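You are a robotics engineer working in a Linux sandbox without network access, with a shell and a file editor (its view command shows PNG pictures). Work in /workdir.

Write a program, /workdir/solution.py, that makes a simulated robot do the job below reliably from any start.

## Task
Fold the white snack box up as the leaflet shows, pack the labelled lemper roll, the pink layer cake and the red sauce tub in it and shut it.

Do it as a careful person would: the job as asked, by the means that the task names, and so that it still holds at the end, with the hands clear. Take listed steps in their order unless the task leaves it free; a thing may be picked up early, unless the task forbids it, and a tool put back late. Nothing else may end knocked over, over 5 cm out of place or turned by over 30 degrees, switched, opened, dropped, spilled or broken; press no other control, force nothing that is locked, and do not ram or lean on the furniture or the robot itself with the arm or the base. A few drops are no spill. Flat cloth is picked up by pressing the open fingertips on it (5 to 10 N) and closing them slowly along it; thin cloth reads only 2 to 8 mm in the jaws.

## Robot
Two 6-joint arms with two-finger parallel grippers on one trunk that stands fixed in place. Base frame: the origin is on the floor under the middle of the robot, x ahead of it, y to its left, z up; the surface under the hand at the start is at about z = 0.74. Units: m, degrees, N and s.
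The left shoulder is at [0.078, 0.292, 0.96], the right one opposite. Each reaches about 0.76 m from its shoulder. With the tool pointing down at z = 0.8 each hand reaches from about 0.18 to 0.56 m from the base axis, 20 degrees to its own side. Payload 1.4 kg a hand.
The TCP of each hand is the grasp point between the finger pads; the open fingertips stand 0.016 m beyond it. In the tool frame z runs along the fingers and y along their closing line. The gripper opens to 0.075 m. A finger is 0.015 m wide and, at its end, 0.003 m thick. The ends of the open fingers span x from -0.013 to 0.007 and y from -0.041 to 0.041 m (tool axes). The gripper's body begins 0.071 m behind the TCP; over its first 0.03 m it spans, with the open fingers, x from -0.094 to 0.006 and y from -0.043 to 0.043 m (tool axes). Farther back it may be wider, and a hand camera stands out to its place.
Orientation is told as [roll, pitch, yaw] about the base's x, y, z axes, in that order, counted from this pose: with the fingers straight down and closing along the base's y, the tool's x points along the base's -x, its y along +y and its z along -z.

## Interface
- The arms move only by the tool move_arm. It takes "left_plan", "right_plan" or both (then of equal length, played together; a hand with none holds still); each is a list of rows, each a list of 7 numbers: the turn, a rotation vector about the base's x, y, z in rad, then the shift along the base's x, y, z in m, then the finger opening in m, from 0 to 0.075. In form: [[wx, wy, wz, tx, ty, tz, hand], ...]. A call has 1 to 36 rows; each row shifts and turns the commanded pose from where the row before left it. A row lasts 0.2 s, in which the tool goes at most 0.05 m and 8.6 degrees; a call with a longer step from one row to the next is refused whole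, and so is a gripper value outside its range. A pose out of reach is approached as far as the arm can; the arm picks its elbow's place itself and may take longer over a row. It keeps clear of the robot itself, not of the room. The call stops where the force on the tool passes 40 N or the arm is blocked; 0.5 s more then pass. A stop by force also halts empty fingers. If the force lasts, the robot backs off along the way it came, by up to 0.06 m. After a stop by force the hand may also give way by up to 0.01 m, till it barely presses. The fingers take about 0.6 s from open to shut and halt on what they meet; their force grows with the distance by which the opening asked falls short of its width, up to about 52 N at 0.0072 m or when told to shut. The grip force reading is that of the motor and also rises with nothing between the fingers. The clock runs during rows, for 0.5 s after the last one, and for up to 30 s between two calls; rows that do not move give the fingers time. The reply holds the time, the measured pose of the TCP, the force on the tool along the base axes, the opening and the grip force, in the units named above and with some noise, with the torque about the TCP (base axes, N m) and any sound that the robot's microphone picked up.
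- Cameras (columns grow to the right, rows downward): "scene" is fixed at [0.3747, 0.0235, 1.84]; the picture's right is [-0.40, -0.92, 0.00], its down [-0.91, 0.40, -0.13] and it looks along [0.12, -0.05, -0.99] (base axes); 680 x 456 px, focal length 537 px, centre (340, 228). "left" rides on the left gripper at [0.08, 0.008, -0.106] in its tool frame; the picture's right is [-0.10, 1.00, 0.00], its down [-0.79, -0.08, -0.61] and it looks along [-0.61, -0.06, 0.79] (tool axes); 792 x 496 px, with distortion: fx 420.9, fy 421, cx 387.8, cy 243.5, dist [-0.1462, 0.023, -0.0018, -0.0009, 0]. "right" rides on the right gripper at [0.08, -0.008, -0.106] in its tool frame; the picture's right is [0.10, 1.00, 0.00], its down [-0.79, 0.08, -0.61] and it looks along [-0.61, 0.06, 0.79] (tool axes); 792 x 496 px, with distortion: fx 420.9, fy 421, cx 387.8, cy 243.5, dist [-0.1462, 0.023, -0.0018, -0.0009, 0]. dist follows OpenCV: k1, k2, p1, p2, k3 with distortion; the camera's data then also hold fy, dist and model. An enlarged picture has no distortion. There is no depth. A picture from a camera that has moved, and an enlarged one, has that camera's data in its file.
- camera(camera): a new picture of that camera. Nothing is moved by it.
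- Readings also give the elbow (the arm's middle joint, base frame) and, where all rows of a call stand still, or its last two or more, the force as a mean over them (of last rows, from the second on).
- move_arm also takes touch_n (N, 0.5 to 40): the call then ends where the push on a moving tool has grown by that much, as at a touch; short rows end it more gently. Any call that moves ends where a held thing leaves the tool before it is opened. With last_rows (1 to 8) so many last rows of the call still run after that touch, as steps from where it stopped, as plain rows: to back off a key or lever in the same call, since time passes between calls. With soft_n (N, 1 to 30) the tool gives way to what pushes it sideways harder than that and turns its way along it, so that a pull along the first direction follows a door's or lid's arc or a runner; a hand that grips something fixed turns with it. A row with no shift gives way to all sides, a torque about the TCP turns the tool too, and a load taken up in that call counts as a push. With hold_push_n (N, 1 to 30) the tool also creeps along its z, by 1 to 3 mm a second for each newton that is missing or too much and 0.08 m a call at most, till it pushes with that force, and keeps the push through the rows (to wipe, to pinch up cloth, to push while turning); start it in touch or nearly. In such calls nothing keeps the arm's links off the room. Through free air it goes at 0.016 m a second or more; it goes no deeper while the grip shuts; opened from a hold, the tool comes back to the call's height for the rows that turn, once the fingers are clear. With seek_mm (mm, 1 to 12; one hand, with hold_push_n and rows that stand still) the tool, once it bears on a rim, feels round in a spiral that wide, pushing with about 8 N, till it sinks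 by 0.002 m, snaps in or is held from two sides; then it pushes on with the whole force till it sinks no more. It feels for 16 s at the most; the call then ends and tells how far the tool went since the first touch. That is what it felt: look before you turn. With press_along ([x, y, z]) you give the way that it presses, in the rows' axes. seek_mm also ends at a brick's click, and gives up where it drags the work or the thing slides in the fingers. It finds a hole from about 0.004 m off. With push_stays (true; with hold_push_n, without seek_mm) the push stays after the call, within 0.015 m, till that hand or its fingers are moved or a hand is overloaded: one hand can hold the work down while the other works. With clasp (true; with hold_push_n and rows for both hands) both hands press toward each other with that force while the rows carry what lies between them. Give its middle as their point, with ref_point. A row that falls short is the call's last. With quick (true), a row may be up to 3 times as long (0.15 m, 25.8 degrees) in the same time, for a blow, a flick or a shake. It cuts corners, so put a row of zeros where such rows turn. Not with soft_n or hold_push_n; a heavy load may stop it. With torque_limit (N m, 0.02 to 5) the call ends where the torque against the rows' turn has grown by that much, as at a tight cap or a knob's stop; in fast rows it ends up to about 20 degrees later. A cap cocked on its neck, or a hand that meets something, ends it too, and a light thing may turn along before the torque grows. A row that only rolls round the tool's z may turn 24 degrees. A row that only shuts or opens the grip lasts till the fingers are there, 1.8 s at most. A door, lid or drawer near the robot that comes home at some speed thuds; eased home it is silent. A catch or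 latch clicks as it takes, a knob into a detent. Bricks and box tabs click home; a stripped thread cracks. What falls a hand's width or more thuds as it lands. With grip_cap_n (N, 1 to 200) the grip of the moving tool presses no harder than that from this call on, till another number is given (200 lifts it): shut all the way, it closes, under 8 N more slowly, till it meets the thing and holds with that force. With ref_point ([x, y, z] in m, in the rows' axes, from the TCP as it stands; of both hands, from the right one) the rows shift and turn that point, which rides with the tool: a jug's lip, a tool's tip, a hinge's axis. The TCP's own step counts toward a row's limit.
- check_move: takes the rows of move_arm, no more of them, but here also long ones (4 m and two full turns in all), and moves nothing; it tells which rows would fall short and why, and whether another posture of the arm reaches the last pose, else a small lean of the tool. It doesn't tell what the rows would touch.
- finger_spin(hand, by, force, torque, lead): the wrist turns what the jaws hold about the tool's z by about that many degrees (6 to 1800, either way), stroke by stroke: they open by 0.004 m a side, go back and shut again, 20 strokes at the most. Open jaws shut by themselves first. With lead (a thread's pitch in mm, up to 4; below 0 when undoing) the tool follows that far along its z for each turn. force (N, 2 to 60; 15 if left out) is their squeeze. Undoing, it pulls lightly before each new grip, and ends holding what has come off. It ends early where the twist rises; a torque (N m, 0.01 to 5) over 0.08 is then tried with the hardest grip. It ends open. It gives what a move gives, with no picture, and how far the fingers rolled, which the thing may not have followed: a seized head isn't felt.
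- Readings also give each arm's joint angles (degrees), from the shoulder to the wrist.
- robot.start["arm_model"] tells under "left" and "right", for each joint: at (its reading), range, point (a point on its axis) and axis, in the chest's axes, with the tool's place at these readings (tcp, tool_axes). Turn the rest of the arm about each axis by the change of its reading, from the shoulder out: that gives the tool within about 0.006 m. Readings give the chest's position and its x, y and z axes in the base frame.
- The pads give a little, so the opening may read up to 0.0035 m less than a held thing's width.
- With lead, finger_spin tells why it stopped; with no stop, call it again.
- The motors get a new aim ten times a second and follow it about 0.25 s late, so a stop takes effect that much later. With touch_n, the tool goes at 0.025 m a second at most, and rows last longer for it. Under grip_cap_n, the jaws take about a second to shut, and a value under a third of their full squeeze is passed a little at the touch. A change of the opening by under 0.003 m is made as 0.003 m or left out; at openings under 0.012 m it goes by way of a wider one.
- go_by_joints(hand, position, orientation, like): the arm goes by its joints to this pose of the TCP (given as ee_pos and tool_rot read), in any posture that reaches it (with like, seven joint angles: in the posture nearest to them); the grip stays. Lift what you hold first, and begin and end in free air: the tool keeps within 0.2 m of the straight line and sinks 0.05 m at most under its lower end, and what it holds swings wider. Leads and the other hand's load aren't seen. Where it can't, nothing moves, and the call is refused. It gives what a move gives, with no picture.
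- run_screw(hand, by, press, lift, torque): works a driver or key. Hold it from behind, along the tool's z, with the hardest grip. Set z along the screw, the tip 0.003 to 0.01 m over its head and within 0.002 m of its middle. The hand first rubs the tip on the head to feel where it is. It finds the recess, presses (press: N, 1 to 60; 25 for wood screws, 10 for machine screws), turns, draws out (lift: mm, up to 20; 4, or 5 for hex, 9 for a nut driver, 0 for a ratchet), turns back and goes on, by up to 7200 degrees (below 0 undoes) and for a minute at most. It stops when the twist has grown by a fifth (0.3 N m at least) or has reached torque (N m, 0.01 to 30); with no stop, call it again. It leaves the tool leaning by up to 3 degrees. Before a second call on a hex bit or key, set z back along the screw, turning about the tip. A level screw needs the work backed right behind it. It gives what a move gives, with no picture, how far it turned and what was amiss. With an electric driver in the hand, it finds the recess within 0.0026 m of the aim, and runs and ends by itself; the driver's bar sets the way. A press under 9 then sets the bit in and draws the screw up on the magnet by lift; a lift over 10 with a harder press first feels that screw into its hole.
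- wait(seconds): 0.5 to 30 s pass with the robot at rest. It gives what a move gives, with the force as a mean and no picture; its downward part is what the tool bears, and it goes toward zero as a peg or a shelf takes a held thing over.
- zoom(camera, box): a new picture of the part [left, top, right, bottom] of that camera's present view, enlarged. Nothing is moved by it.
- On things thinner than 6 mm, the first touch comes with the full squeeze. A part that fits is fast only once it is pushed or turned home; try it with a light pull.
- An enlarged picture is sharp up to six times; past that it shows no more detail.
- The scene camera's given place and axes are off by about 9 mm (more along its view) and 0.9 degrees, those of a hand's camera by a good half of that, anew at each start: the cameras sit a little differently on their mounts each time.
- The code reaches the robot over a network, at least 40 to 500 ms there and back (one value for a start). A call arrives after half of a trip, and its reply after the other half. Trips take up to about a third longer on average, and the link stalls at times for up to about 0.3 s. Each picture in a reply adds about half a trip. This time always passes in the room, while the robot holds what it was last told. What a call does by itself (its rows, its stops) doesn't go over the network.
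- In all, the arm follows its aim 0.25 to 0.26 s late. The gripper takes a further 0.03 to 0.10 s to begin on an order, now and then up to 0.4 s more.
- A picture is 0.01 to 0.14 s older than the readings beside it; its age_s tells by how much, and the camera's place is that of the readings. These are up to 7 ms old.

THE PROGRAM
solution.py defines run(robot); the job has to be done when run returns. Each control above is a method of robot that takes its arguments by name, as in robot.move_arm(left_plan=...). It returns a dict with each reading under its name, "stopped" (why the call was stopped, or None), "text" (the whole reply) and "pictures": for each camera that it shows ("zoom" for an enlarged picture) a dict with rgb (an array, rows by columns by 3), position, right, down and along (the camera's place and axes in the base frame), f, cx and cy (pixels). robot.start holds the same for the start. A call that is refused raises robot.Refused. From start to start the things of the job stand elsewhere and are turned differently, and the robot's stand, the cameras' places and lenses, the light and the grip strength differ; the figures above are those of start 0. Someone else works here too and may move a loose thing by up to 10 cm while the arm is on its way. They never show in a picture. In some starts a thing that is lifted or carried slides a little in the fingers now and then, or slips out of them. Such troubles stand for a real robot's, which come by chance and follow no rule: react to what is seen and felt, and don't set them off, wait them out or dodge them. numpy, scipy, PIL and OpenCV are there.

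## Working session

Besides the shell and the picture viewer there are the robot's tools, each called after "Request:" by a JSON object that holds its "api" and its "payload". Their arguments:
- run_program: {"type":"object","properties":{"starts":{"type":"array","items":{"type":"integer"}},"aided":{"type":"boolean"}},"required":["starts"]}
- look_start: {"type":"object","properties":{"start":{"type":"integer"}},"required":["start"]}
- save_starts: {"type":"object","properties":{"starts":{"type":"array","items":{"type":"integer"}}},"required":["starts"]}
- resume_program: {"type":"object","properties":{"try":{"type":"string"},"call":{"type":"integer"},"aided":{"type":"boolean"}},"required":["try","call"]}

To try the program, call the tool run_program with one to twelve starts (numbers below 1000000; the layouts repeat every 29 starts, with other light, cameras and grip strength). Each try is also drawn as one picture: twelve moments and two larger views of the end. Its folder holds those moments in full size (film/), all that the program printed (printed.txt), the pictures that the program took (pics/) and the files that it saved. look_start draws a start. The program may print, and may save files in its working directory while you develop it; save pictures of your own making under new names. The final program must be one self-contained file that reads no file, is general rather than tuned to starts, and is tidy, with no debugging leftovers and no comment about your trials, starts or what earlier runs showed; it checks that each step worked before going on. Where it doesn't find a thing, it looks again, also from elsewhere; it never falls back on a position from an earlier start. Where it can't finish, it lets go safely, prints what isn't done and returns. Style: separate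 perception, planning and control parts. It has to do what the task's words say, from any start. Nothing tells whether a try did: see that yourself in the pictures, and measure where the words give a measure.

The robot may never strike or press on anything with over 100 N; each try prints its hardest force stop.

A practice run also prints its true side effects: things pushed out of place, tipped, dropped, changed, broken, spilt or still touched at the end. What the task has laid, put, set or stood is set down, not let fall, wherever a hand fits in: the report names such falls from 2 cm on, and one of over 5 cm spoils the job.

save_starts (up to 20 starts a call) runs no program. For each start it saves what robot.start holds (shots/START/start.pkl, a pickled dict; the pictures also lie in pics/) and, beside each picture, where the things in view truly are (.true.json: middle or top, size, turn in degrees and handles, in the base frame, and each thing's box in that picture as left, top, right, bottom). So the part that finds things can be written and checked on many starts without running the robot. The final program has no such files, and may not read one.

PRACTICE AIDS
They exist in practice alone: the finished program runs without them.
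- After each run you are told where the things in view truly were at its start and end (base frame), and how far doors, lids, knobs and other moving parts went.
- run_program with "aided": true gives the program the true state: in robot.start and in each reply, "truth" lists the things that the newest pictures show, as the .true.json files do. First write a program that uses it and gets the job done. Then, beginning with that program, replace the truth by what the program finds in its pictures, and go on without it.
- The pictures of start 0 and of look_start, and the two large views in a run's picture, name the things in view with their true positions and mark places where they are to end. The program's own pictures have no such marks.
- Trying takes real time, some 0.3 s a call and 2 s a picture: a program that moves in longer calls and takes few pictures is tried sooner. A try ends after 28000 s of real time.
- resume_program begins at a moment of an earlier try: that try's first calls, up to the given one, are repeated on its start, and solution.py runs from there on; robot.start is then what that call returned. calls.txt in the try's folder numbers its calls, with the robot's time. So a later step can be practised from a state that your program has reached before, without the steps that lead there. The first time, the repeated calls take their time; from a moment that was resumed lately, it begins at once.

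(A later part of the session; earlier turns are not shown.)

View /workdir/view/a.png

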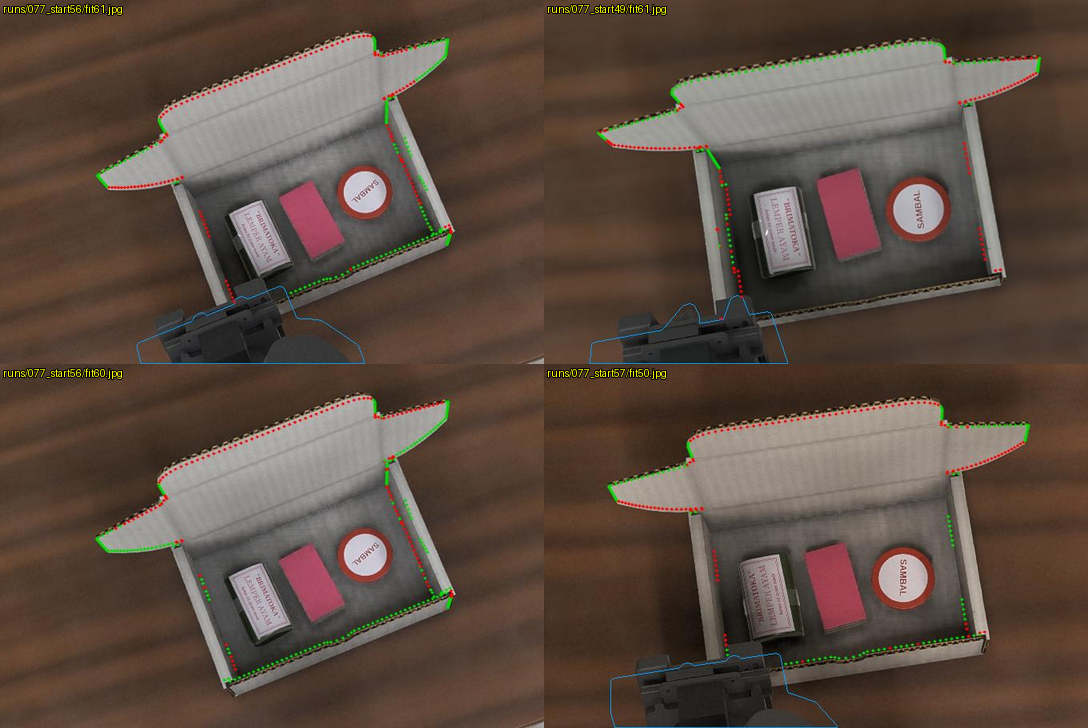

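```bash
cd /workdir; cat src/c_vision.py
```

```text
# ----------------------------------------------------------------------------
# Perception
# ----------------------------------------------------------------------------
class View:
    """A picture and the camera that took it."""

    def __init__(self, picture, camera, joints, openings):
        self.camera, self.joints, self.openings = camera, dict(joints), dict(openings)
        self.rgb = np.asarray(picture['rgb'])
        self.place = np.array(picture['position'], float)
        u, _, vt = np.linalg.svd(np.column_stack([picture['right'], picture['down'], picture['along']]))
        self.axes = u @ vt
        self.given = (self.place, self.axes)
        self.focal = vec(picture['f'], picture.get('fy', picture['f']))
        self.centre = vec(picture['cx'], picture['cy']) - 0.5
        self.lens = np.array(picture.get('dist', np.zeros(5)), float)
        self.size = vec(*self.rgb.shape[1::-1])
        self.shade = cv2.GaussianBlur(self.rgb[..., 1:].mean(2).astype(np.float32), (0, 0), 0.6)

    def project(self, points):
        """Pixels and depths of points; the depth is zero for points far outside the view."""
        c = (np.asarray(points) - self.place) @ self.axes
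        x, y = np.moveaxis(c[..., :2] / np.maximum(c[..., 2:], 1e-3), -1, 0)
        r2 = x * x + y * y
        k1, k2, p1, p2, _ = self.lens
        scale = 1 + k1 * np.minimum(r2, 2.5) + k2 * np.minimum(r2, 2.5) ** 2
        bent = np.stack([x * scale + 2 * p1 * x * y + p2 * (r2 + 2 * x * x),
                         y * scale + p1 * (r2 + 2 * y * y) + 2 * p2 * x * y], -1)
        bent = np.where((r2 < 2.5)[..., None], bent, np.stack([x, y], -1) * scale[..., None])
        return bent * self.focal + self.centre, np.where(r2 < 2.5, c[..., 2], 0.0)

    def rays(self, pixels):
        matrix = np.array([[self.focal[0], 0, self.centre[0]], [0, self.focal[1], self.centre[1]], [0, 0, 1]])
        flat = cv2.undistortPointsIter(np.asarray(pixels, float).reshape(-1, 1, 2), matrix, self.lens, None, None,
                                       (cv2.TERM_CRITERIA_COUNT, 20, 0))[:, 0]
        return np.column_stack([flat, np.ones(len(flat))]) @ self.axes.T

    def on_level(self, pixels, z):
        d = self.rays(pixels)
        return self.place + d * ((z - self.place[2]) / np.minimum(d[:, 2:], -1e-6))

    def inside(self, pixels, border=3):
        return ((pixels >= border) & (pixels < self.size - 1 - border)).all(-1)

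    def cover(self, pieces, grow=0):
        """Mask of the pixels that convex pieces hide."""
        mask = np.zeros(self.rgb.shape[:2], np.uint8)
        for corners in pieces:
            pairs = (corners[:, None] + (corners - corners[:, None]) * np.linspace(0, 0.5, 4)[:, None, None, None])
            points = pairs.reshape(-1, 3)
            points = points[(points - self.place) @ self.axes[:, 2] > 0.02]
            if len(points) > 2:
                pixels = np.clip(self.project(points)[0], -4000, 4000).round().astype(np.int32)
                cv2.fillConvexPoly(mask, cv2.convexHull(pixels), 1)
        if grow:
            mask = cv2.dilate(mask, cv2.getStructuringElement(cv2.MORPH_ELLIPSE, (2 * grow + 1, 2 * grow + 1)))
        return mask > 0


def edge_samples(spacing=4.0):
    """Points along all cut edges: panel number, place, direction along the edge."""
    rows = []
    for i, name in enumerate(NAMES):
        for cut in PANELS[name].cuts:
            for a, b in zip(cut, cut[1:]):
                n = int(round(np.linalg.norm(b - a) / spacing))
                rows += [(i, *(a + (b - a) * (k + 0.5) / n), HALF_CARD, *unit(b - a), 0) for k in range(n)]
    rows = np.array(rows)
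    return rows[:, 0].astype(int), rows[:, 1:4], rows[:, 4:7]


EDGE_PANEL, EDGE_POINT, EDGE_ALONG = edge_samples()


def behind_card(frames, origin, points, sign):
    """Whether a panel lies between the points and the origin (sign -1) or beyond the points (sign 1)."""
    hit = np.zeros(len(points), bool)
    for name in NAMES:
        R, t = frames[name]
        o, p = (origin - t) @ R / MM, (points - t) @ R / MM
        face = HALF_CARD + np.copysign(HALF_CARD, o[2] - HALF_CARD)
        drop = o[2] - p[:, 2]
        share = (o[2] - face) / np.where(abs(drop) < 1e-9, 1e-9, drop)
        cross = o[:2] + (p[:, :2] - o[:2]) * share[:, None]
        hull = PANELS[name].hull
        side = np.roll(hull, -1, 0) - hull
        inward = np.column_stack([-side[:, 1], side[:, 0]]) / np.linalg.norm(side, axis=1)[:, None]
        within = (cross @ inward.T - (hull * inward).sum(1) > -0.3).all(1)
        hit |= within & (share > 0) & (sign * (share - 1) * np.linalg.norm(p - o, axis=1) > 1.0)
    return hit


def carton_edges(view, carton, hidden):
    """The cut edges that the view should show: points, pixels, outward normals, panels, whether dark lies outside."""
    frames = carton.frames()
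    R = np.array([frames[n][0] for n in NAMES])[EDGE_PANEL]
    t = np.array([frames[n][1] for n in NAMES])[EDGE_PANEL]
    middle = np.einsum('nij,nj->ni', R, EDGE_POINT) * MM + t
    along, normal = np.einsum('nij,nj->ni', R, EDGE_ALONG), R[:, :, 2]
    outward = np.cross(along, normal)
    sight = view.place - middle
    sight /= np.linalg.norm(sight, axis=1)[:, None]
    facing = (sight * normal).sum(1)
    points = middle + normal * np.sign(facing)[:, None] * HALF_CARD * MM
    pixels, depth = view.project(points)
    step = view.project(points + along * MM)[0] - pixels
    across = np.column_stack([step[:, 1], -step[:, 0]]) / (np.linalg.norm(step, axis=1)[:, None] + 1e-9)
    across *= np.sign(((view.project(points + outward * MM)[0] - pixels) * across).sum(1))[:, None]
    keep = (depth > 0.02) & view.inside(pixels) & (abs(facing) > 0.08)
    keep[keep] &= ~hidden[tuple(pixels[keep].round().astype(int).T[::-1])]
    keep[keep] &= ~behind_card(frames, view.place, points[keep], -1)
    dark = ~behind_card(frames, view.place, (points + outward * MM)[keep], 1)
    weight = np.minimum(np.linalg.norm(step, axis=1)[keep] * 4 / 6, 1)
    return points[keep], pixels[keep], across[keep], EDGE_PANEL[keep], dark, weight


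def edge_candidates(shade, pixels, across, reach):
    """Steps in brightness along each normal: their offsets and their signed heights (bright inside is positive)."""
    offsets = np.arange(-reach - 2, reach + 3, dtype=np.float32)
    line = pixels[:, None] + across[:, None] * offsets[:, None]
    side = np.column_stack([across[:, 1], -across[:, 0]])[:, None]
    profile = sum(cv2.remap(shade, (line + side * k).astype(np.float32), None, cv2.INTER_LINEAR,
                            borderMode=cv2.BORDER_REPLICATE) for k in (-1.2, 0, 1.2)) / 3
    slope = profile[:, :-2] - profile[:, 2:]
    bright = np.maximum(profile[:, :-2], profile[:, 2:])[:, 1:-1] + 8
    sign = np.sign(slope[:, 1:-1])
    before, here, after = slope[:, :-2] * sign, slope[:, 1:-1] * sign, slope[:, 2:] * sign
    peak = (here > before) & (here >= after)
    shift = 0.5 * (after - before) / np.maximum(2 * here - before - after, 1e-6)
    return offsets[2:-2] + np.where(peak, shift, 0), np.where(peak, slope[:, 1:-1] / bright, 0)


FINGER_OUTLINE = np.array([(10.5, 21.9, -60.1), (7.3, 6.2, -13.7), (6.1, 2.15, 14.0), (4.2, 0, 15.9), (-8.2, 0, 14.3),
                           (-37.9, 0, -27.6)])
LINK_MASSES = (1.47, 0.98, 0.47, 0.4, 0.6)


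def finger_edges(opening):
    """Points on the outline of both fingers and the outline's direction there, in the tool frame."""
    counts = (24, 12, 2, 6, 20)
    points = np.vstack([a + np.outer(np.linspace(0.08, 0.92, n), b - a)
                        for a, b, n in zip(FINGER_OUTLINE, FINGER_OUTLINE[1:], counts)]) * MM + Y * opening / 2
    along = np.repeat([unit(d) for d in np.diff(FINGER_OUTLINE, axis=0)], counts, 0)
    flip = vec(1, -1, 1)
    return np.vstack([points, points * flip]), np.vstack([along, -along * flip])


def gravity_torques(hand, q):
    _, R, joints, axes = arm_links(hand, q)
    centres = [*((joints[1:4] + joints[2:5]) / 2), joints[4], joints[4] + 0.07 * R[:, 2]]
    moments = [np.cross(c - joints, -9.81 * m * Z) * (np.arange(6) < k)[:, None]
               for k, c, m in zip(range(2, 7), centres, LINK_MASSES)]
    return (sum(moments) * axes).sum(1)


def pixel_pull(view, points, pixels, across):
    """How far each pixel moves along its normal for each metre that its point moves along x, y, z."""
    return np.stack([((view.project(points + e * 1e-4)[0] - pixels) * across).sum(1) / 1e-4 for e in (X, Y, Z)], 1)


def settle_on_edges(J, offset, strength, weight, sigmas, information, deviation):
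    """Step of the parameters that lays predicted edges on found ones, matching ever more narrowly."""
    step = np.zeros(J.shape[1])
    for sigma in np.repeat(sigmas, 2):
        like = strength * np.exp(-0.5 * ((offset - (J @ step)[:, None]) / sigma) ** 2)
        total = like.sum(1)
        target = (like * offset).sum(1) / (total + 1e-9)
        found = total / (total + 0.15)
        w = weight * found / (2 * sigma) ** 2
        H = J.T @ (J * w[:, None]) + information
        step = np.linalg.solve(H, J.T @ (w * target) - information @ deviation)
    return step, H, found


WIDE_SEARCH = ((70, (35, 25, 18, 12)), (25, (10, 7, 5)), (10, (3, 2)), (4, (1.3, 1, 1)))


class Estimate:
    """What is known of the cameras' mounts, the joints' offsets and the carton, with its covariance."""
    MOUNT = {'left': slice(0, 6), 'right': slice(6, 12), 'scene': slice(12, 18)}
    OFFSETS = {'left': slice(18, 24), 'right': slice(24, 30)}
    PLACE, BENDS, SIZE = slice(30, 33), slice(33, 33 + len(CREASES)), 33 + len(CREASES)

    def __init__(self):
        self.x, self.flat = np.zeros(self.SIZE), 'base'
        hand = [0.004, 0.004, 0.006] + [0.007] * 3
        offsets = list(np.radians([0.8, 1.0, 1.3, 2.2, 1.3, 1.8]))
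        self.cov = np.diag(np.square(2 * hand + [0.007, 0.007, 0.012] + [0.012] * 3 + 2 * offsets + [1e-4] * (self.SIZE - 30)))

    def carton(self, x=None):
        x = self.x if x is None else x
        place = x[self.PLACE]
        return Carton(place[:2], np.degrees(place[2]), zip(CREASES, np.degrees(x[self.BENDS])), self.flat)

    def reset(self, i, value, spread):
        self.x[i] = value
        self.cov[i, :] = self.cov[:, i] = 0
        self.cov[i, i] = spread ** 2

    def expect_place(self, centre, yaw, shift, twist):
        for i, value, spread in zip(range(30, 33), (*centre[:2], np.radians(yaw)), (shift, shift, np.radians(twist))):
            self.reset(i, value, spread)

    def doubt_place(self, shift, twist):
        self.cov[self.PLACE, self.PLACE] += np.diag(np.square([shift, shift, np.radians(twist)]))

    def expect_bend(self, crease, degrees, spread):
        self.reset(33 + CREASES.index(crease), np.radians(degrees), np.radians(spread))

    def doubt_bends(self, creases, spread):
        for crease in creases:
            i = 33 + CREASES.index(crease)
            self.cov[i, i] += np.radians(spread) ** 2

    def bend_spread(self, crease):
        i = 33 + CREASES.index(crease)
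        return np.degrees(np.sqrt(self.cov[i, i]))

    def mount_spread(self, hand):
        return np.sqrt(np.diag(self.cov)[self.MOUNT[hand]][:3].mean())

    def joint_error(self, hand, q, x=None):
        return (self.x if x is None else x)[self.OFFSETS[hand]] + JOINT_GIVE * gravity_torques(hand, q)

    def aim_view(self, view, x=None):
        """Puts the view where its camera truly is; gives the derivative of that pose (shift, turn) by the state."""
        x = self.x if x is None else x
        mount = x[self.MOUNT[view.camera]]
        G = np.zeros((6, self.SIZE))
        if view.camera == 'scene':
            view.place, view.axes = view.given[0] + mount[:3], exp_rot(mount[3:]) @ view.given[1]
            G[:, self.MOUNT['scene']] = np.eye(6)
            return G
        hand, q = view.camera, view.joints[view.camera]
        p0, R0 = forward(hand, q)
        p, R, joints, axes = arm_links(hand, q + self.joint_error(hand, q, x))
        view.place = p + R @ ((view.given[0] - p0) @ R0 + mount[:3])
        view.axes = R @ exp_rot(mount[3:]) @ R0.T @ view.given[1]
        G[:, self.MOUNT[hand]] = np.kron(np.eye(2), R)
        G[:, self.OFFSETS[hand]] = np.vstack([np.cross(axes, view.place - joints).T, axes.T])
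        return G

    def robot_cover(self, view):
        """The pixels that the arms may hide."""
        self.aim_view(view)
        mask = np.zeros(view.rgb.shape[:2], bool)
        for hand in HANDS:
            q = view.joints[hand] + self.joint_error(hand, view.joints[hand])
            p, R = forward(hand, q)
            pieces = robot_pieces(hand, q, view.openings[hand])
            if hand == view.camera:
                mask |= view.cover(pieces[:5] + [slider_piece(view.openings[hand], hand) @ R.T + p], 7)
            else:
                mask |= view.cover(pieces, 5)
        return mask

    def learn_mount(self, view):
        """Finds a hand camera's place on its gripper from the outline of the fingers; tells how well that fits."""
        hand, part = view.camera, self.MOUNT[view.camera]
        shade = cv2.GaussianBlur(view.rgb[..., 0].astype(np.float32), (0, 0), 0.6)
        information, x, q = np.linalg.inv(self.cov), self.x.copy(), view.joints[hand]
        local, along = finger_edges(view.openings[hand])
        for reach, sigmas in WIDE_SEARCH:
            G = self.aim_view(view, x)
            p, R = forward(hand, q + self.joint_error(hand, q, x))
            points = local @ R.T + p
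            pixels = view.project(points)[0]
            run = view.project(points + along @ R.T * MM)[0] - pixels
            across = np.column_stack([-run[:, 1], run[:, 0]]) / np.linalg.norm(run, axis=1)[:, None]
            offset, height = edge_candidates(shade, pixels, across, reach)
            pull = pixel_pull(view, points, pixels, across)
            J = np.zeros((len(points), self.SIZE))
            J[:, part] = -np.hstack([pull, np.cross(points - view.place, pull)]) @ G[:, part]
            step, H, found = settle_on_edges(J, offset, np.clip((-height - 0.08) / 0.2, 0, 1), 2.0, sigmas,
                                             information, x - self.x)
            x += step
        if found.mean() > 0.55:
            self.x, self.cov = x, np.linalg.inv(H)
        return found.mean()

    def fit_carton(self, view, hidden, start, search):
        """Fits the state to the carton's edges in a view, beginning at the state `start`."""
        wobble = vec(*[0.001] * 3, *[0.003] * 3) * (0.2 if view.camera == 'scene' else 1.0)
        information = np.zeros((self.SIZE + 6,) * 2)
        information[:-6, :-6], information[-6:, -6:] = np.linalg.inv(self.cov), np.diag(wobble ** -2)
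        x, mean = np.r_[start, np.zeros(6)], np.r_[self.x, np.zeros(6)]
        for reach, sigmas in search:
            G = np.hstack([self.aim_view(view, x), np.eye(6)])
            view.place, view.axes = view.place + x[-6:-3], exp_rot(x[-3:]) @ view.axes
            carton = self.carton(x)
            points, pixels, across, panel, dark, weight = carton_edges(view, carton, hidden)
            if len(points) < 12:
                return None
            offset, height = edge_candidates(view.shade, pixels, across, reach)
            pull = pixel_pull(view, points, pixels, across)
            frames = carton.frames()
            hinges = np.array([frames[c][0] @ PANELS[c].crease * MM + frames[c][1] for c in CREASES])
            axes = np.array([frames[c][0] @ PANELS[c].axis for c in CREASES])
            J = -np.hstack([pull, np.cross(points - view.place, pull)]) @ G
            J[:, self.PLACE] = np.column_stack([pull[:, :2], np.cross(points - carton.centre, pull)[:, 2]])
            moved = MOVED_BY[panel] - MOVED_BY[NAMES.index(self.flat)]
            J[:, self.BENDS] = (np.cross(axes, points[:, None] - hinges) * pull[:, None]).sum(2) * moved
            step, H, found = settle_on_edges(J, offset, edge_strength(height, dark), weight, sigmas, information, x - mean)
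            x += step
        return Fit(x[:-6], np.linalg.inv(H)[:-6, :-6], pixels, panel, found, weight)

    def scan_bend(self, view, hidden, crease, angles):
        """For each angle of a crease, how strongly the view shows the edges that would follow from it."""
        self.aim_view(view)
        column, evidence = CREASES.index(crease), []
        moved = MOVED_BY[:, column] != MOVED_BY[NAMES.index(self.flat), column]
        for angle in angles:
            points, pixels, across, panel, dark, weight = carton_edges(view, self.carton().bent({crease: angle}), hidden)
            own = moved[panel]
            if own.sum() < 4:
                evidence.append(0.0)
                continue
            slack = np.clip(0.0025 * view.focal[0] / np.linalg.norm(points[own] - view.place, axis=1), 1.5, 8)[:, None]
            offset, height = edge_candidates(view.shade, pixels[own], across[own], 16)
            like = (edge_strength(height, dark[own]) * np.exp(-0.5 * (offset / slack) ** 2)).max(1)
            evidence.append(weight[own] @ (like - 0.3))
        return np.array(evidence)

    def scan_outline(self, view, tints, hidden, crease, angles):
        """For each angle of a crease, how much more card than table the view shows within the carton's outline."""
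        gain = (1.0 * tints['pale'] - tints['wood']) * ~hidden
        return np.array([gain[view.cover(self.carton().bent({crease: angle}).pieces())].sum() for angle in angles])

    def accept(self, fit):
        self.x, self.cov = fit.x, (fit.cov + fit.cov.T) / 2


def edge_strength(height, dark):
    return np.where(dark[:, None], np.clip((height - 0.08) / 0.25, 0, 1), np.clip((abs(height) - 0.025) / 0.08, 0, 1))


class Fit:
    def __init__(self, x, cov, pixels, panel, found, weight):
        self.x, self.cov, self.pixels, self.panel, self.found, self.weight = x, cov, pixels, panel, found, weight
        self.score = found @ weight / weight.sum()

    def support(self, name):
        """How many edge points of a panel are in view, and the share of them that was found."""
        w = self.weight * (self.panel == NAMES.index(name))
        return w.sum(), self.found @ w / (w.sum() + 1e-9)


MAP_CORNER, MAP_CELL = vec(-0.1, -0.9), 0.004
MAP_POINTS = np.moveaxis(np.mgrid[:275, :425, :1], 0, -1)[:, :, 0] * MAP_CELL + vec(*MAP_CORNER, TABLE)


def table_map(view, image):
    """The image as it lies on the table's level; rows run along x, columns along y."""
    pixels, depth = view.project(MAP_POINTS)
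    return cv2.remap(image.astype(np.float32), pixels.astype(np.float32), None, cv2.INTER_LINEAR) * (depth > 0)


def round_kernel(radius):
    return cv2.getStructuringElement(cv2.MORPH_ELLIPSE, (2 * int(radius) + 1,) * 2)


def find_carton(view, hidden, guess, twists):
    """The carton, shifted and turned so that its outline best matches the pale area of a view, and how well it does."""
    rgb = cv2.GaussianBlur(view.rgb.astype(np.float32), (0, 0), 0.7)
    white = np.percentile(rgb.min(2), 92)
    pale = table_map(view, np.clip((rgb.min(2) / white - 0.58) / 0.1, -1, 1) * ~hidden).astype(np.float32)
    half, best = 82, (-np.inf, guess)
    for twist in twists:
        carton = Carton(guess.centre, guess.yaw + twist, guess.bends, guess.flat)
        shape = np.zeros((2 * half + 1,) * 2, np.uint8)
        for corners in carton.pieces():
            cells = (view.on_level(view.project(corners)[0], TABLE) - guess.centre)[:, 1::-1] / MAP_CELL + half
            cv2.fillConvexPoly(shape, cv2.convexHull((cells * 16).round().astype(np.int32)), 1, shift=4)
        rim = cv2.dilate(shape, np.ones((7, 7), np.uint8)) - shape
        band = shape - cv2.erode(shape, np.ones((7, 7), np.uint8))
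        template = (band / band.sum() + shape / shape.sum() - 2 * (rim / rim.sum())).astype(np.float32) / 4
        score = cv2.matchTemplate(pale, template, cv2.TM_CCORR)
        i, j = np.unravel_index(score.argmax(), score.shape)
        if score[i, j] > best[0]:
            best = (score[i, j], Carton(MAP_POINTS[i + half, j + half], carton.yaw, guess.bends, guess.flat))
    return best[::-1]


TINTS = {'pale': [(0.0, 0.0)], 'wood': [(0.29, -0.22)], 'pink': [(0.72, 0.25), (0.32, 0.15)], 'red': [(0.68, -0.17)],
         'green': [(-0.05, -0.4)], 'lilac': [(0.11, 0.11)]}


def card_colour(view, hidden, carton):
    pixels, depth = view.project(carton_points(carton))
    columns, rows = pixels[view.inside(pixels) & (depth > 0)].round().astype(int).T
    return np.median(view.rgb[rows, columns][~hidden[rows, columns]], 0) + 4


def tint_masks(view, white):
    """Sorts the pixels by their red and blue against their green, with the card's colour as white."""
    rgb = (cv2.GaussianBlur(view.rgb.astype(np.float32), (0, 0), 0.8) + 4) / white
    ratios = np.log(rgb[..., ::2] / rgb[..., 1:2])
    nearest = np.argmin([np.min([((ratios - tint) ** 2).sum(2) for tint in shades], 0) for shades in TINTS.values()], 0)
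    return {name: nearest == i for i, name in enumerate(TINTS)}


class Tabletop:
    """The table as far as it has been seen: its extent, its bare places and the large things on it."""

    def __init__(self):
        self.bare = self.covered = self.extent = np.zeros(MAP_POINTS.shape[:2], bool)
        self.fixtures = np.zeros((0, 3))

    def add(self, view, tints, hidden):
        near = np.linalg.norm(MAP_POINTS - view.place, axis=2) < (9 if view.camera == 'scene' else 0.55)
        wood = cv2.morphologyEx(tints['wood'].astype(np.uint8), cv2.MORPH_OPEN, round_kernel(2)) > 0
        self.bare = self.bare | (table_map(view, wood & ~hidden) > 0.5) & near
        self.covered = self.covered | (table_map(view, ~wood & ~hidden) > 0.5) & near

    def conclude(self, carton):
        blank = np.zeros(self.bare.shape, np.uint8)
        blank[self.cells(carton_points(carton))] = 1
        blank = cv2.dilate(blank, round_kernel(5))
        solid = cv2.morphologyEx(self.bare.astype(np.uint8), cv2.MORPH_OPEN, round_kernel(4)) > 0
        labels = cv2.connectedComponents((cv2.dilate(solid.astype(np.uint8), round_kernel(8)) | blank))[1]
        table = (labels == labels[self.cells(carton.centre)]) & solid
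        extent = cv2.fillConvexPoly(0 * blank, cv2.convexHull(cv2.findNonZero(table.astype(np.uint8))), 1)
        large = cv2.morphologyEx((self.covered & ~self.bare & (blank == 0)).astype(np.uint8), cv2.MORPH_OPEN, round_kernel(9))
        large &= cv2.erode(extent, round_kernel(4))
        self.extent = cv2.distanceTransform(extent, cv2.DIST_L2, 5) * MAP_CELL
        self.fixtures = MAP_POINTS[::2, ::2][large[::2, ::2] > 0]

    @staticmethod
    def cells(points):
        cells = ((points[..., :2] - MAP_CORNER) / MAP_CELL).round().astype(int)
        return tuple(np.moveaxis(np.clip(cells, 0, np.array(MAP_POINTS.shape[:2]) - 1), -1, 0))

    def inset(self, points):
        """How far points lie inside the table's edge."""
        return self.extent[self.cells(points)]

    def overrun(self, carton, clearance=0.012):
        """How far the carton would have to come nearer to keep clear of what stands behind it."""
        points = carton_points(carton)[::3]
        behind = self.fixtures[self.fixtures[:, 0] > 0.55]
        beside = abs(points[:, None, 1] - behind[:, 1]) < clearance
        return np.max((points[:, None, 0] + clearance - behind[:, 0])[beside], initial=0.0)

    def obstacles(self):
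        """Points of the large things, taken to rise steeply from their feet."""
        return np.vstack([self.fixtures[::3] + vec(0.6, 0, 1) * h for h in (0, 0.03, 0.06, 0.1, 0.15, 0.2)])


def fit_snack(view, gains, snack):
    """Shifts and turns a snack till its face and its body cover the most gain; gives it and its mean gain."""
    def gain(pose):
        moved = snack.at((*pose[:2], snack.foot[2]), pose[2])
        outlines = [view.project(moved.placed(part))[0] for part in (snack.body, snack.face)]
        corner = np.maximum(outlines[0].min(0).astype(int), 0)
        window = np.s_[corner[1]:max(int(outlines[0][:, 1].max()) + 2, 0), corner[0]:max(int(outlines[0][:, 0].max()) + 2, 0)]
        parts = np.zeros(gains[0][window].shape, np.uint8)
        if not parts.size:
            return -1.0
        for i, outline in enumerate(outlines):
            cv2.fillConvexPoly(parts, cv2.convexHull(((outline - corner) * 16).round().astype(np.int32)), i + 1, shift=4)
        area = max(cv2.contourArea(cv2.convexHull(outlines[0].astype(np.float32))), (parts > 0).sum())
        return sum(g[window][parts == i + 1].sum() for i, g in enumerate(gains)) / area

    moves = [sign * step for step in np.diag([1.0, 1.0, 1500.0])[:2 if snack.round else 3] for sign in (1, -1)]
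    starts = [vec(*snack.foot[:2], yaw) for yaw in ([0] if snack.round else range(0, 180, 45))]
    results = []
    for pose in starts:
        best = gain(pose)
        for step in (0.012, 0.006, 0.003, 0.0015, 0.0007):
            for _ in range(8):
                score, trial = max(((gain(pose + move * step), pose + move * step) for move in moves), key=lambda pair: pair[0])
                if score <= best:
                    break
                best, pose = score, trial
        results.append((best, *pose))
    score, x, y, yaw = max(results)
    return snack.at((x, y, snack.foot[2]), yaw), score


def find_snack(view, tints, hidden, card, snack, tabletop):
    """The snack where a view shows it, and how well it fits; `card` masks the carton, whose white is no label."""
    seen, own = ~hidden, tints[snack.colour] & ~hidden
    pale = tints['pale'] & ~card | tints['lilac']
    if snack.face_colour == 'pale':
        gains = [1.0 * own + 0.1 * pale - tints['wood'], 1.0 * pale + 0.5 * (own | tints['red'] | tints['pale'] & card) - 0.5 * tints['wood']]
    else:
        gains = [0.4 * ~(tints['wood'] | tints['pale'] & card) - 0.3 * tints['wood'], 1.5 * own - 0.5]
    gains = [g * seen for g in gains]
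    count, labels, stats, centres = cv2.connectedComponentsWithStats(cv2.dilate(own.astype(np.uint8), round_kernel(4)))
    seeds, best = [], (None, 0.0)
    for i in range(1, count):
        foot = view.on_level(centres[i], TABLE + snack.size[2] / 2)[0] - Z * snack.size[2] / 2
        area = (own & (labels == i)).sum() * (np.linalg.norm(foot - view.place) / view.focal[0]) ** 2
        if tabletop.inset(foot) > 0 and 0.04 < area / snack.size[:2].prod() < 2.5:
            seeds.append((area, *foot))
    for _, *foot in sorted(seeds)[-4:]:
        found, score = fit_snack(view, gains, snack.at(foot, 0))
        inside = view.cover([found.placed(found.body)])
        if own[inside].sum() > inside.sum() * (0.06 if snack.colour == 'green' else 0.22) and score > best[1]:
            best = (found, score)
    return best
```

```bash
cd /workdir; grep -h "gripped\|set down" runs/077_start37/log.txt | cut -c1-200; echo; grep -H "gripped" runs/07[67]_*/log.txt | awk '{print $1,$3,$(NF-1),$NF}' | sed 's/runs.//;s/.log.txt//' | sort -k2,2 -s | awk '{k=$2; a[k]=a[k]" "substr($1,10,2)":"$3$4} END{for(k in a) print k,a[k]}'; grep -n "class Snack" -A45 src/b_model.py; ls runs/077_start37; sed -n 1,5p runs/077_start37/calls.txt | cut -c1-400
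```

```text
#33 gripped roll at [390 160] err(-1,-1,-0) z0 tilt0 open [31.3, 75.0]
#35 set down roll at [366 363] err(23,-204,18) z0 tilt1 open [31.3, 75.0]
#45 gripped cake at [448  79] err(-3,-1,0) z0 tilt0 open [26.6, 75.0]
#47 set down cake at [572 333] err(-127,-255,-37) z0 tilt0 open [26.6, 75.0]
#233 gripped roll at [365 363] err(2,-0,-0) z0 tilt1 open [31.0, 75.0]
[56s 0.82 w69]#237 set down roll at [451  50] err(-84,313,38) z4 tilt3 open [31.0, 75.0]
#253 gripped cake at [573 333] err(-3,-7,-1) z0 tilt0 open [28.6, 75.0]
[58s 0.75 w69]#257 set down cake at [458   3] err(112,323,-4) z3 tilt0 open [21.9, 75.0]
#269 gripped  tub at [ 282 -449] err(-7,-7,0) z0 tilt0 open [74.7, 45.9]
[60s 0.79 w124]#273 set down  tub at [454 -42] err(-179,-414,0) z3 tilt0 roll at [453  49] err(8,5,22) z3 tilt0 cake at [461   4] err(-7,-1,-2) z3 tilt0 open [74.7, 46.0]

roll  40:[31.0,75.0] 40:[32.5,74.7] 41:[30.5,75.0] 41:[30.4,74.7] 42:[34.1,75.0] 42:[32.5,75.0] 43:[31.3,74.8] 44:[31.6,75.0] 44:[30.7,75.0] 45:[30.8,75.0] 45:[30.4,75.0] 46:[30.9,75.0] 46:[30.7,75.0] 47:[33.9,74.9] 47:[34.3,74.9] 48:[30.7,74.9] 48:[34.2,74.9] 50:[30.5,75.0] 50:[32.1,74.6] 30:[31.0,75.1] 32:[31.0,75.0] 32:[32.1,75.0] 37:[31.3,75.0] 37:[31.0,75.0] 49:[30.7,75.1] 49:[30.3,75.1] 51:[30.7,75.0] 51:[30.8,75.0] 52:[31.5,75.0] 52:[33.4,74.5] 52:[28.3,74.5] 52:[26.7,74.5] 52:[27.4,74.5] 53:[33.9,74.9] 53:[31.4,74.9] 53:[33.3,74.9] 53:[33.0,74.9] 54:[31.1,75.0] 54:[31.5,74.7] 55:[30.6,75.0] 55:[30.7,74.9] 56:[32.4,75.1] 56:[31.1,75.1] 57:[32.2,75.0] 57:[34.3,74.7]
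cake  40:[28.6,75.0] 40:[28.6,74.7] 41:[74.6,29.0] 41:[75.0,28.9] 42:[26.0,75.0] 42:[27.6,75.0] 43:[28.9,75.1] 43:[26.5,74.8] 44:[26.5,75.0] 45:[28.8,75.0] 46:[28.6,75.0] 46:[28.5,75.0] 47:[28.7,74.9] 47:[28.7,74.9] 48:[28.2,74.9] 48:[28.8,74.9] 50:[27.9,75.0] 50:[26.5,74.6] 30:[28.7,75.1] 32:[28.6,75.0] 32:[28.8,75.0] 37:[26.6,75.0] 37:[28.6,75.0] 49:[29.2,75.1] 49:[28.9,75.1] 51:[28.5,75.0] 51:[27.9,75.0] 52:[28.1,75.0] 54:[28.8,75.0] 54:[26.9,74.7] 55:[27.5,75.0] 55:[28.5,74.9] 56:[27.0,75.1] 56:[27.0,75.1] 57:[27.4,75.0] 57:[28.1,74.7]
tub  40:[74.9,45.4] 41:[75.0,45.4] 43:[74.8,45.6] 43:[74.5,45.6] 45:[74.7,45.8] 46:[74.5,45.3] 47:[74.9,45.5] 48:[74.9,45.4] 48:[74.9,45.8] 50:[74.5,45.2] 30:[74.8,45.8] 32:[74.8,45.8] 37:[74.7,45.9] 49:[74.7,45.9] 51:[75.0,45.9] 52:[75.0,45.8] 54:[74.7,45.8] 54:[74.7,45.1] 55:[75.0,45.1] 56:[74.8,45.9] 57:[75.0,45.3] 57:[75.0,45.3]
165:class Snack:
166-    """Shape and colours of a thing to pack, the force to hold it with, and where it stands."""
167-
168-    def __init__(self, name, body, face, colour, face_colour, squeeze, foot=0 * Z, yaw=0.0):
169-        self.name, self.body, self.face, self.colour, self.face_colour = name, body, face, colour, face_colour
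170-        self.squeeze, self.foot, self.yaw = squeeze, foot, yaw
171-
172-    @property
173-    def size(self):
174-        return np.ptp(self.body, axis=0) * MM
175-
176-    @property
177-    def round(self):
178-        return abs(self.size[0] - self.size[1]) < MM
179-
180-    def at(self, foot, yaw):
181-        return Snack(**{**vars(self), 'foot': np.array(foot, float), 'yaw': yaw})
182-
183-    def placed(self, points):
184-        return points * MM @ rot_z(np.radians(self.yaw)).T + self.foot
185-
186-    def points(self):
187-        return piece_points([self.placed(self.body)])
188-
189-
190-SNACKS = [Snack('lemper roll', np.vstack([prism(oblong(38, 60), 7, 27), prism(oblong(26, 58), 0, 34)]),
191-                prism(oblong(29, 56), 34), 'green', 'pale', 4.5),
192-          Snack('layer cake', prism(oblong(32, 60), 0, 22), prism(oblong(32, 60), 22), 'pink', 'pink', 4.0),
193-          Snack('sauce tub', np.vstack([prism(disc(47), 22, 26), prism(disc(40), 0)]), prism(disc(36), 26), 'red', 'pale', 4.5)]
194-
195-
196-# ----------------------------------------------------------------------------
197-# The robot's shape, as convex pieces given by their corners
198-# ----------------------------------------------------------------------------
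199-def cuboid(xs, ys, zs):
200-    return np.array([(x, y, z) for x in xs for y in ys for z in zs], float)
201-
202-
203-def piece_points(pieces):
204-    """Corners of convex pieces and points on the lines between them."""
205-    return np.vstack([(c[:, None] * t + c[::3] * (1 - t)).reshape(-1, 3) for c in pieces for t in (0.2, 0.5, 0.8)] + pieces)
206-
207-
208-def rod(a, b, radius):
209-    axis = unit(b - a)
210-    u = unit(np.cross(axis, X if abs(axis[0]) < 0.7 else Y))
0.pkl
1.pkl
10.pkl
11.pkl
12.pkl
13.pkl
14.pkl
15.pkl
16.pkl
17.pkl
2.pkl
3.pkl
4.pkl
5.pkl
6.pkl
7.pkl
8.pkl
9.pkl
calls.txt
film
film.png
fit01.jpg
fit02.jpg
fit03.jpg
fit04.jpg
fit05.jpg
fit06.jpg
fit07.jpg
fit08.jpg
fit09.jpg
fit10.jpg
fit11.jpg
fit12.jpg
fit13.jpg
fit14.jpg
fit15.jpg
fit16.jpg
fit17.jpg
fit18.jpg
fit19.jpg
fit20.jpg
fit21.jpg
fit22.jpg
fit23.jpg
fit24.jpg
fit25.jpg
fit26.jpg
fit27.jpg
fit28.jpg
fit29.jpg
fit30.jpg
fit31.jpg
fit32.jpg
fit33.jpg
fit34.jpg
fit35.jpg
fit36.jpg
fit37.jpg
fit38.jpg
fit39.jpg
fit40.jpg
fit41.jpg
fit42.jpg
fit43.jpg
fit44.jpg
fit45.jpg
fit46.jpg
fit47.jpg
fit48.jpg
fit49.jpg
fit50.jpg
fit51.jpg
fit52.jpg
fit53.jpg
fit54.jpg
fit55.jpg
fit56.jpg
fit57.jpg
fit58.jpg
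fit59.jpg
fit60.jpg
fit61.jpg
fit62.jpg
fit63.jpg
fit64.jpg
fit65.jpg
fit66.jpg
fit67.jpg
fit68.jpg
fit69.jpg
fit70.jpg
fit71.jpg
fit72.jpg
log.txt
map.png
pics
printed.txt
solution.py
1 3.2 s move_arm
2 3.4 s camera
3 4.1 s zoom
4 8.1 s move_arm
5 9.1 s go_by_joints
```

```bash
cd /workdir; cat src/d_plan.py | sed -n 1,330p
```

```text
# ----------------------------------------------------------------------------
# Planning: poses, reach and clearance
# ----------------------------------------------------------------------------
class Setback(Exception):
    """A step that didn't go as planned; it may be tried again."""


OPEN = 0.075
HAND_AT = {-1: 'left', 1: 'right'}
TIP = vec(-1.5, 0, 16) * MM
PLATE = vec(12, 0, -66) * MM


class Aim:
    """A pose for a hand: the tool point `offset` lies at `point` and pushes with `force` and `moment`."""

    def __init__(self, point, axes, opening, offset=TIP, force=0 * Z, moment=0 * Z):
        self.point, self.axes, self.opening = point, axes, opening
        self.offset, self.force, self.moment = offset, force, moment

    def but(self, **changes):
        return Aim(**{**vars(self), **changes})

    def shifted(self, shift):
        return self.but(point=self.point + shift)

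    def turned(self, centre, axis, degrees):
        R = turn(axis, degrees)
        return self.but(point=centre + R @ (self.point - centre), axes=R @ self.axes)

    def relaxed(self):
        return self.but(force=0 * Z, moment=0 * Z)

    def withdrawn(self, distance):
        return self.relaxed().shifted(-distance * self.axes[:, 2])

    def towards(self, other, share):
        mixed = {k: v + share * (vars(other)[k] - v) for k, v in vars(self).items()}
        return Aim(**{**mixed, 'axes': exp_rot(share * log_rot(other.axes @ self.axes.T)) @ self.axes})

    def joints(self, hand):
        return inverse(hand, self.point - self.axes @ self.offset, self.axes)

    def torques(self, hand, q):
        return jacobian(hand, q).T @ np.r_[self.force, self.moment + np.cross(self.axes @ self.offset, self.force)]

    def command(self, hand, q):
        """The joint angles to ask for, so that the soft joints stand at q and give the force."""
        if not (self.force.any() or self.moment.any()):
            return q
        return q + self.torques(hand, q) * (1 / JOINT_STIFFNESS + JOINT_GIVE)


def aim_of(hand, q, opening):
    p, R = forward(hand, q)
    return Aim(p + R @ TIP, R, opening)


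def pad(opening, side):
    """The end of one finger's pad in the tool frame; side is the sign of that finger's y."""
    return TIP + Y * side * opening / 2


def pointing(heading, lean):
    """The direction that is `lean` degrees from straight down toward a level heading."""
    return unit(heading) * sind(lean) - Z * cosd(lean)


def reach_margin(hand, aims):
    """The least joint margin over some aims and over the commands that their forces take."""
    margins = []
    for aim in aims:
        q = aim.joints(hand)
        margins += [joint_margin(q)] + ([] if q is None else [joint_margin(aim.command(hand, q))])
    return min(margins)


def drawn_in(hand, aim):
    """An aim and its stand-ins ever nearer to the shoulder, for a pose at the end of the arm's reach."""
    return (aim.shifted(-back * outward(hand, aim.point)) for back in np.arange(0, 0.025, 0.003))


def trunk_margin(hand, q, opening):
    """How far the hand and wrist stay ahead of the space that the robot keeps for its own trunk."""
    corners = np.vstack(robot_pieces(hand, q, opening)[:-2])
    return np.min(corners[corners[:, 2] < 1.03, 0], initial=1.0) - 0.18


def feasible(hand, aims, obstacles=None, clearance=0.003):
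    if reach_margin(hand, aims) < 5:
        return False
    poses = [(aim, aim.joints(hand)) for aim in aims]
    return (all(trunk_margin(hand, aim.command(hand, q), aim.opening) > 0 for aim, q in poses) and
            (obstacles is None or all(room(hand, q, aim.opening, obstacles, clearance) >= clearance for aim, q in poses)))


def gap(pieces, points, beyond=0.06):
    """How near convex pieces come to points; anything farther than `beyond` counts as that far."""
    least = beyond
    for corners in pieces:
        near = points[((points > corners.min(0) - least) & (points < corners.max(0) + least)).all(1)]
        if len(near):
            planes = ConvexHull(corners).equations
            least = min(least, (near @ planes[:, :3].T + planes[:, 3]).max(1).min())
    return least


def rest_aim(hand):
    return Aim(vec(0.27, 0.40 * SIDE[hand], 0.93), TOOL_DOWN, OPEN)


def lookout_aim(hand):
    return Aim(vec(0.34, 0.15 * SIDE[hand], 0.95), tool_frame(pointing(X, 10), x=turn(Z, 20 * SIDE[hand]) @ -X), OPEN)


def room(hand, q, opening, obstacles, beyond=0.06):
    """How far an arm stays from the table and from some points."""
    pieces = robot_pieces(hand, q, opening)
    return min(gap(pieces, obstacles, beyond), np.vstack(pieces)[:, 2].min() - TABLE)


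def outward(hand, point):
    return unit(level(point - SHOULDER[hand]))


def plan_travel(hand, start, goal, obstacles, wanted=0.02):
    """The aims of a way through free air: the first one that keeps clear, else the clearest."""
    def raised(aim, height):
        options = [aim.shifted(height * Z - back * outward(hand, aim.point))
                   for back in (0, 0.04, 0.08, 0.12)]
        return [a for a in options if reach_margin(hand, [a]) > 3][:1]

    def clearance(way):
        joints = [aim.joints(hand) for aim in [start] + way]
        opening = max(start.opening, goal.opening)
        ends = [room(hand, q, opening, obstacles) for q in (joints[0], joints[-1])]
        least = wanted
        for a, b in zip(joints, joints[1:]):
            for share in np.linspace(0, 1, 2 + int(abs(b - a).max() / 0.12))[1:]:
                q = a + (b - a) * share
                allowed = [end + 0.03 * abs(q - e).max() - 0.003 for end, e in zip(ends, (joints[0], joints[-1]))]
                least = min(least, room(hand, q, opening, obstacles) + wanted - min(wanted, *allowed))
        return least

    start, goal = (next((a for a in drawn_in(hand, aim.relaxed()) if reach_margin(hand, [a]) > 0), None) for aim in (start, goal))
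    if start is None or goal is None:
        raise Setback('a pose is out of reach of the %s hand' % hand)
    ways = [[]] + [raised(start, a) * (a > 0) + middle + raised(goal, b) * (b > 0)
                   for middle in ([], [rest_aim(hand)])
                   for a, b in ((0, 0.06), (0.06, 0), (0.06, 0.06), (0, 0.14), (0.14, 0), (0.14, 0.14), (0.24, 0.24))]
    best = (-np.inf, [])
    for way in ways:
        best = max(best, (clearance(way + [goal]), way + [goal]), key=lambda pair: pair[0])
        if best[0] >= wanted:
            break
    return best[1]


def plan_survey(hand, carton):
    """Poses from which a hand's camera sees the flat blank, as unlike each other as may be."""
    s = SIDE[hand]
    middle = vec(np.clip(carton.centre[0], 0.40, 0.46), s * np.clip(s * carton.centre[1], -0.08, 0.2), TABLE)
    aims = [Aim(middle + vec(dx, dy * s, z), tool_frame(pointing(heading, lean), x=turn(Z, roll * s) @ -X), OPEN)
            for dx, dy, z, heading, lean, roll in ((-0.07, 0.04, 0.12, X, 0, 0), (-0.02, 0.10, 0.09, -s * Y, 20, -60),
                                                   (-0.02, 0.02, 0.07, X, 25, 20), (-0.04, -0.02, 0.08, -s * Y, 15, -10),
                                                   (0.0, 0.12, 0.10, -s * Y, 5, -100))]
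    return [aim for aim in aims if feasible(hand, [aim])]


# ----------------------------------------------------------------------------
# Planning: strokes that fold the card
# ----------------------------------------------------------------------------
WORK_PLACE = Carton((0.43, 0.0), 270)


class Bench:
    """The places at which the box is worked on. On side 1 the flat blank has its lid to the robot's right;
    side -1 is the mirror image. `setback` brings the unfolded box nearer to the robot."""

    def __init__(self, side, setback):
        self.side = side
        self.flat = self.place(0.45 - setback, 0.0, 180)
        self.tipped = self.place(0.47 - min(setback, 0.025), 0.15, 148).lying_on('back')
        self.level = self.place(0.44 - min(setback, 0.055), 0.03, 160)
        self.turned = self.place(0.44 - min(setback, 0.02), 0.05, 243)

    def place(self, x, y, yaw):
        return Carton((x, y * self.side), 90 + self.side * (yaw - 90))


def back_wall_hold(carton, side):
    """The open fingertips keep the back wall flat on the table."""
    heading = turn(Z, 7 * side) @ -carton.axes[:, 1]
    return Aim(carton.at(30 * side, 88, 3), tool_frame(pointing(heading, 20), x=heading), OPEN, force=-20 * Z)


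def plan_raising(carton, side, squeeze):
    """The end of one pad bears on the front wall's cut edge and raises the base by friction."""
    push, opening = carton.axes[:, 1], 0.03
    axes = tool_frame(pointing(push, 15), x=side * carton.axes[:, 0])
    aims = []
    for t in (0, 7, 14, 22, 30, 38, 46, 54, 62):
        tipped = carton.lying_on('back').bent({'back': t})
        force = vec(0, np.interp(t, (30, 60), (squeeze, squeeze - 2)), np.interp(t, (0, 14, 30, 60), (0, 2.2, 2.3, 1.9)))
        aims.append(Aim(tipped.on('front', 35 * side, -126, 0), axes, opening, front_pad(carton, axes, opening),
                        tipped.frames()['base'][0] @ force))
    return aims


def front_grip(carton, side, y=-74, opening=0.0, tilt=0.0):
    """The hand that raised the base has the front wall, beside the notch."""
    return pinch(carton, 'front', -40 * side, y, 25 * side, side, opening, tilt)


def plan_leading(side, start, end, count, press, pivot=61.5):
    """The hand on the front wall leads the box from one state to another and presses its line y = pivot on the table."""
    aims = []
    for share in np.linspace(0, 1, count + 1)[1:]:
        carton = start.towards(end, share)
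        aim = front_grip(carton, side)
        aims.append(aim.but(force=-press * Z, moment=np.cross(carton.at(0, pivot) - aim.point, -press * Z)))
    return aims


def plan_overfolding(carton, bench):
    """The base is slid aside and laid far over toward the lid, for a wall springs back by almost half."""
    start, end = bench.tipped.bent({'back': 60}), bench.tipped.bent({'back': 148})
    return plan_leading(bench.side, carton.bent({'back': 45}), start, 3, 1) + plan_leading(bench.side, start, end, 6, 5)


def plan_front_wall(bench):
    """The base comes down on the table again, and the front wall is bent past upright."""
    side, level = bench.side, bench.level.lying_on('back').bent({'back': 45})
    halfway = bench.tipped.towards(level, 0.45).bent({'back': 85})
    return (plan_leading(side, bench.tipped.bent({'back': 148}), halfway, 3, 0.5) + plan_leading(side, halfway, level, 2, 0)
            + plan_leading(side, bench.level, bench.level.bent({'front': 45}), 1, 4, 40)
            + plan_leading(side, bench.level.bent({'front': 45}), bench.level.bent({'front': 118}), 4, 3, 40))


def plan_turning(bench):
    upright = {'front': 90}
    return (plan_leading(bench.side, bench.level.bent({'front': 118}), bench.level.bent(upright), 2, 2, 0)
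            + plan_leading(bench.side, bench.level.bent(upright), bench.turned.bent(upright), 6, 0.5, -61.5))


def plan_counter(hold, aims, grip_of_table=0.15):
    """The holding hand's aims: it takes that part of the other hand's level force which the table doesn't."""
    out = []
    for aim in aims:
        size = np.linalg.norm(level(aim.force)) + 1e-9
        out.append(hold.but(force=hold.force - level(aim.force) * max(1 + grip_of_table * hold.force[2] / size, 0)))
    return out


def pinch(carton, name, x, y, slant, camera, opening=0.0, tilt=0.0):
    """Fingertips on a panel's point (x, y), pointing at its crease, slanted in its plane and tilted out of it."""
    R, panel = carton.frames()[name][0], PANELS[name]
    side = X if panel.away[1] else Y
    along = R @ turn(panel.axis, tilt) @ (-panel.away * cosd(slant) - side * sind(slant))
    return Aim(carton.on(name, x, y), tool_frame(along, x=camera * (R @ side)), opening)


def leaning(carton, side, inward, forward, roll=0.0):
    """Tool axes for a hand that comes from one side and from the front; unrolled, its camera is at the front."""
    along = carton.axes @ vec(-side * np.tan(np.radians(inward)), np.tan(np.radians(forward)), -1)
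    return tool_frame(along, x=carton.axes @ vec(side * sind(roll), -cosd(roll), 0))


FINGER_RIBS = np.vstack([np.linspace(FINGER[0][i], FINGER[0][j], 38) for i, j in ((0, 4), (2, 5), (1, 6), (3, 7))]) * MM


def touch(carton, name, x, y, axes, force, opening=0.0, offset=TIP):
    """The finger that `offset` is on, or both, lie against a panel's outer face, the tip over its point (x, y), and push."""
    R, t = carton.frames()[name]
    aim = Aim(carton.on(name, x, y, 0), axes, opening, offset, force * R[:, 2])
    ribs = np.vstack([(FINGER_RIBS + Y * opening / 2) * vec(1, s, 1) for s in (1, -1) if s * offset[1] >= 0])
    ribs = ((ribs - offset) @ axes.T + aim.point - t) @ R / MM
    hull = PANELS[name].hull.astype(np.float32)
    depth = max([0] + [z for u, v, z in ribs if cv2.pointPolygonTest(hull, (float(u), float(v)), False) >= 0])
    return aim.shifted(-depth * MM * R[:, 2])


def front_pad(carton, axes, opening):
    return pad(opening, -np.sign(axes[:, 1] @ carton.axes[:, 1]))


def with_run_out(aims, before, after, back):
    """A stroke with a way in, a second's rest at its end and a way out."""
    end = aims[-1].relaxed()
    return [aims[0].relaxed().shifted(before)] + aims + aims[-1:] * 5 + [end, end.shifted(after), end.shifted(after).withdrawn(back)]


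def plan_front_ear(carton, side):
    """An ear springs back by almost half, so it is pushed round till it lies on its wall."""
    ear, back = ('front ear', side), carton.axes[:, 1]
    aims = [touch(carton.bent({ear: t}), ear, side * 127, -89.5, leaning(carton, side, 30, 15), 3.3)
            for t in (0, 30, 60, 90, 120, 150, 174)]
    return with_run_out(aims, -0.012 * back, 0.01 * back, 0.08)


def plan_back_ear(carton, side):
    """The back wall is not held: it follows the finger forward and then backward."""
    ear, back = ('back ear', side), carton.axes[:, 1]
    stations = ((0, carton.bends['back'], 46, 28), (20, 85, 46, 30), (55, 88, 44, 34), (90, 85, 40, 40),
                (120, 78, 37, 40), (145, 70, 34, 41), (170, 62, 32, 42))
    aims = [touch(carton.bent({ear: t, 'back': wall}), ear, side * 133, 83.5, leaning(carton, side, inward, forward, -21), 2.8)
            for t, wall, inward, forward in stations]
    return with_run_out(aims, 0.008 * back, -0.01 * back, 0.08)


def plan_righting(carton, side):
    """A push from behind on the lid's wing sets the back wall upright."""
    aims = [touch(carton.bent({'back': t}), ('wing', side), side * 122, 178, leaning(carton, side, 55, 22, -20), force)
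            for t, force in ((43, 0), (56, 0.4), (70, 0.7), (82, 1.0), (92, 1.5))]
    out = side * carton.axes[:, 0]
    return [aims[0].shifted(0.05 * out)] + aims + [aims[3].relaxed()] + [aims[2].relaxed().shifted(d * out) for d in (0.02, 0.05)]


def plan_side_wall(carton, side):
    """The leading finger, hooked under the free edge, raises the outer wall and lays the inner wall over level."""
    stations = ((14, 0, 48, 8, 48, 0, 1.0, 0.8), (25, 0, 47, 10, 45, 0, 1.9, 1.2), (42, 0, 43, 15, 42, 0, 1.9, 0.6),
                (65, 0, 35, 22, 42, 0, 1.9, 0), (90, 0, 22, 28, 44, 0, 2.5, 0), (90, 30, 12, 31, 46, 0, 4.5, 0),
                (90, 60, 5, 31, 44, 0.036, 4.5, -0.5), (90, 88, 0, 31, 40, 0.072, 4.5, -1.2))
    aims, inner = [], ('inner', side)
    for outer, rim, inward, forward, reach, opening, push, drag in stations:
        bent, axes = carton.bent({('outer', side): outer, ('rim', side): rim, inner: 0}), leaning(carton, side, inward, forward)
        leading = pad(opening, -side * np.sign(axes[:, 1] @ carton.axes[:, 0]))
        aim = touch(bent, inner, side * (170 + reach), 5, axes, push, opening, leading)
```

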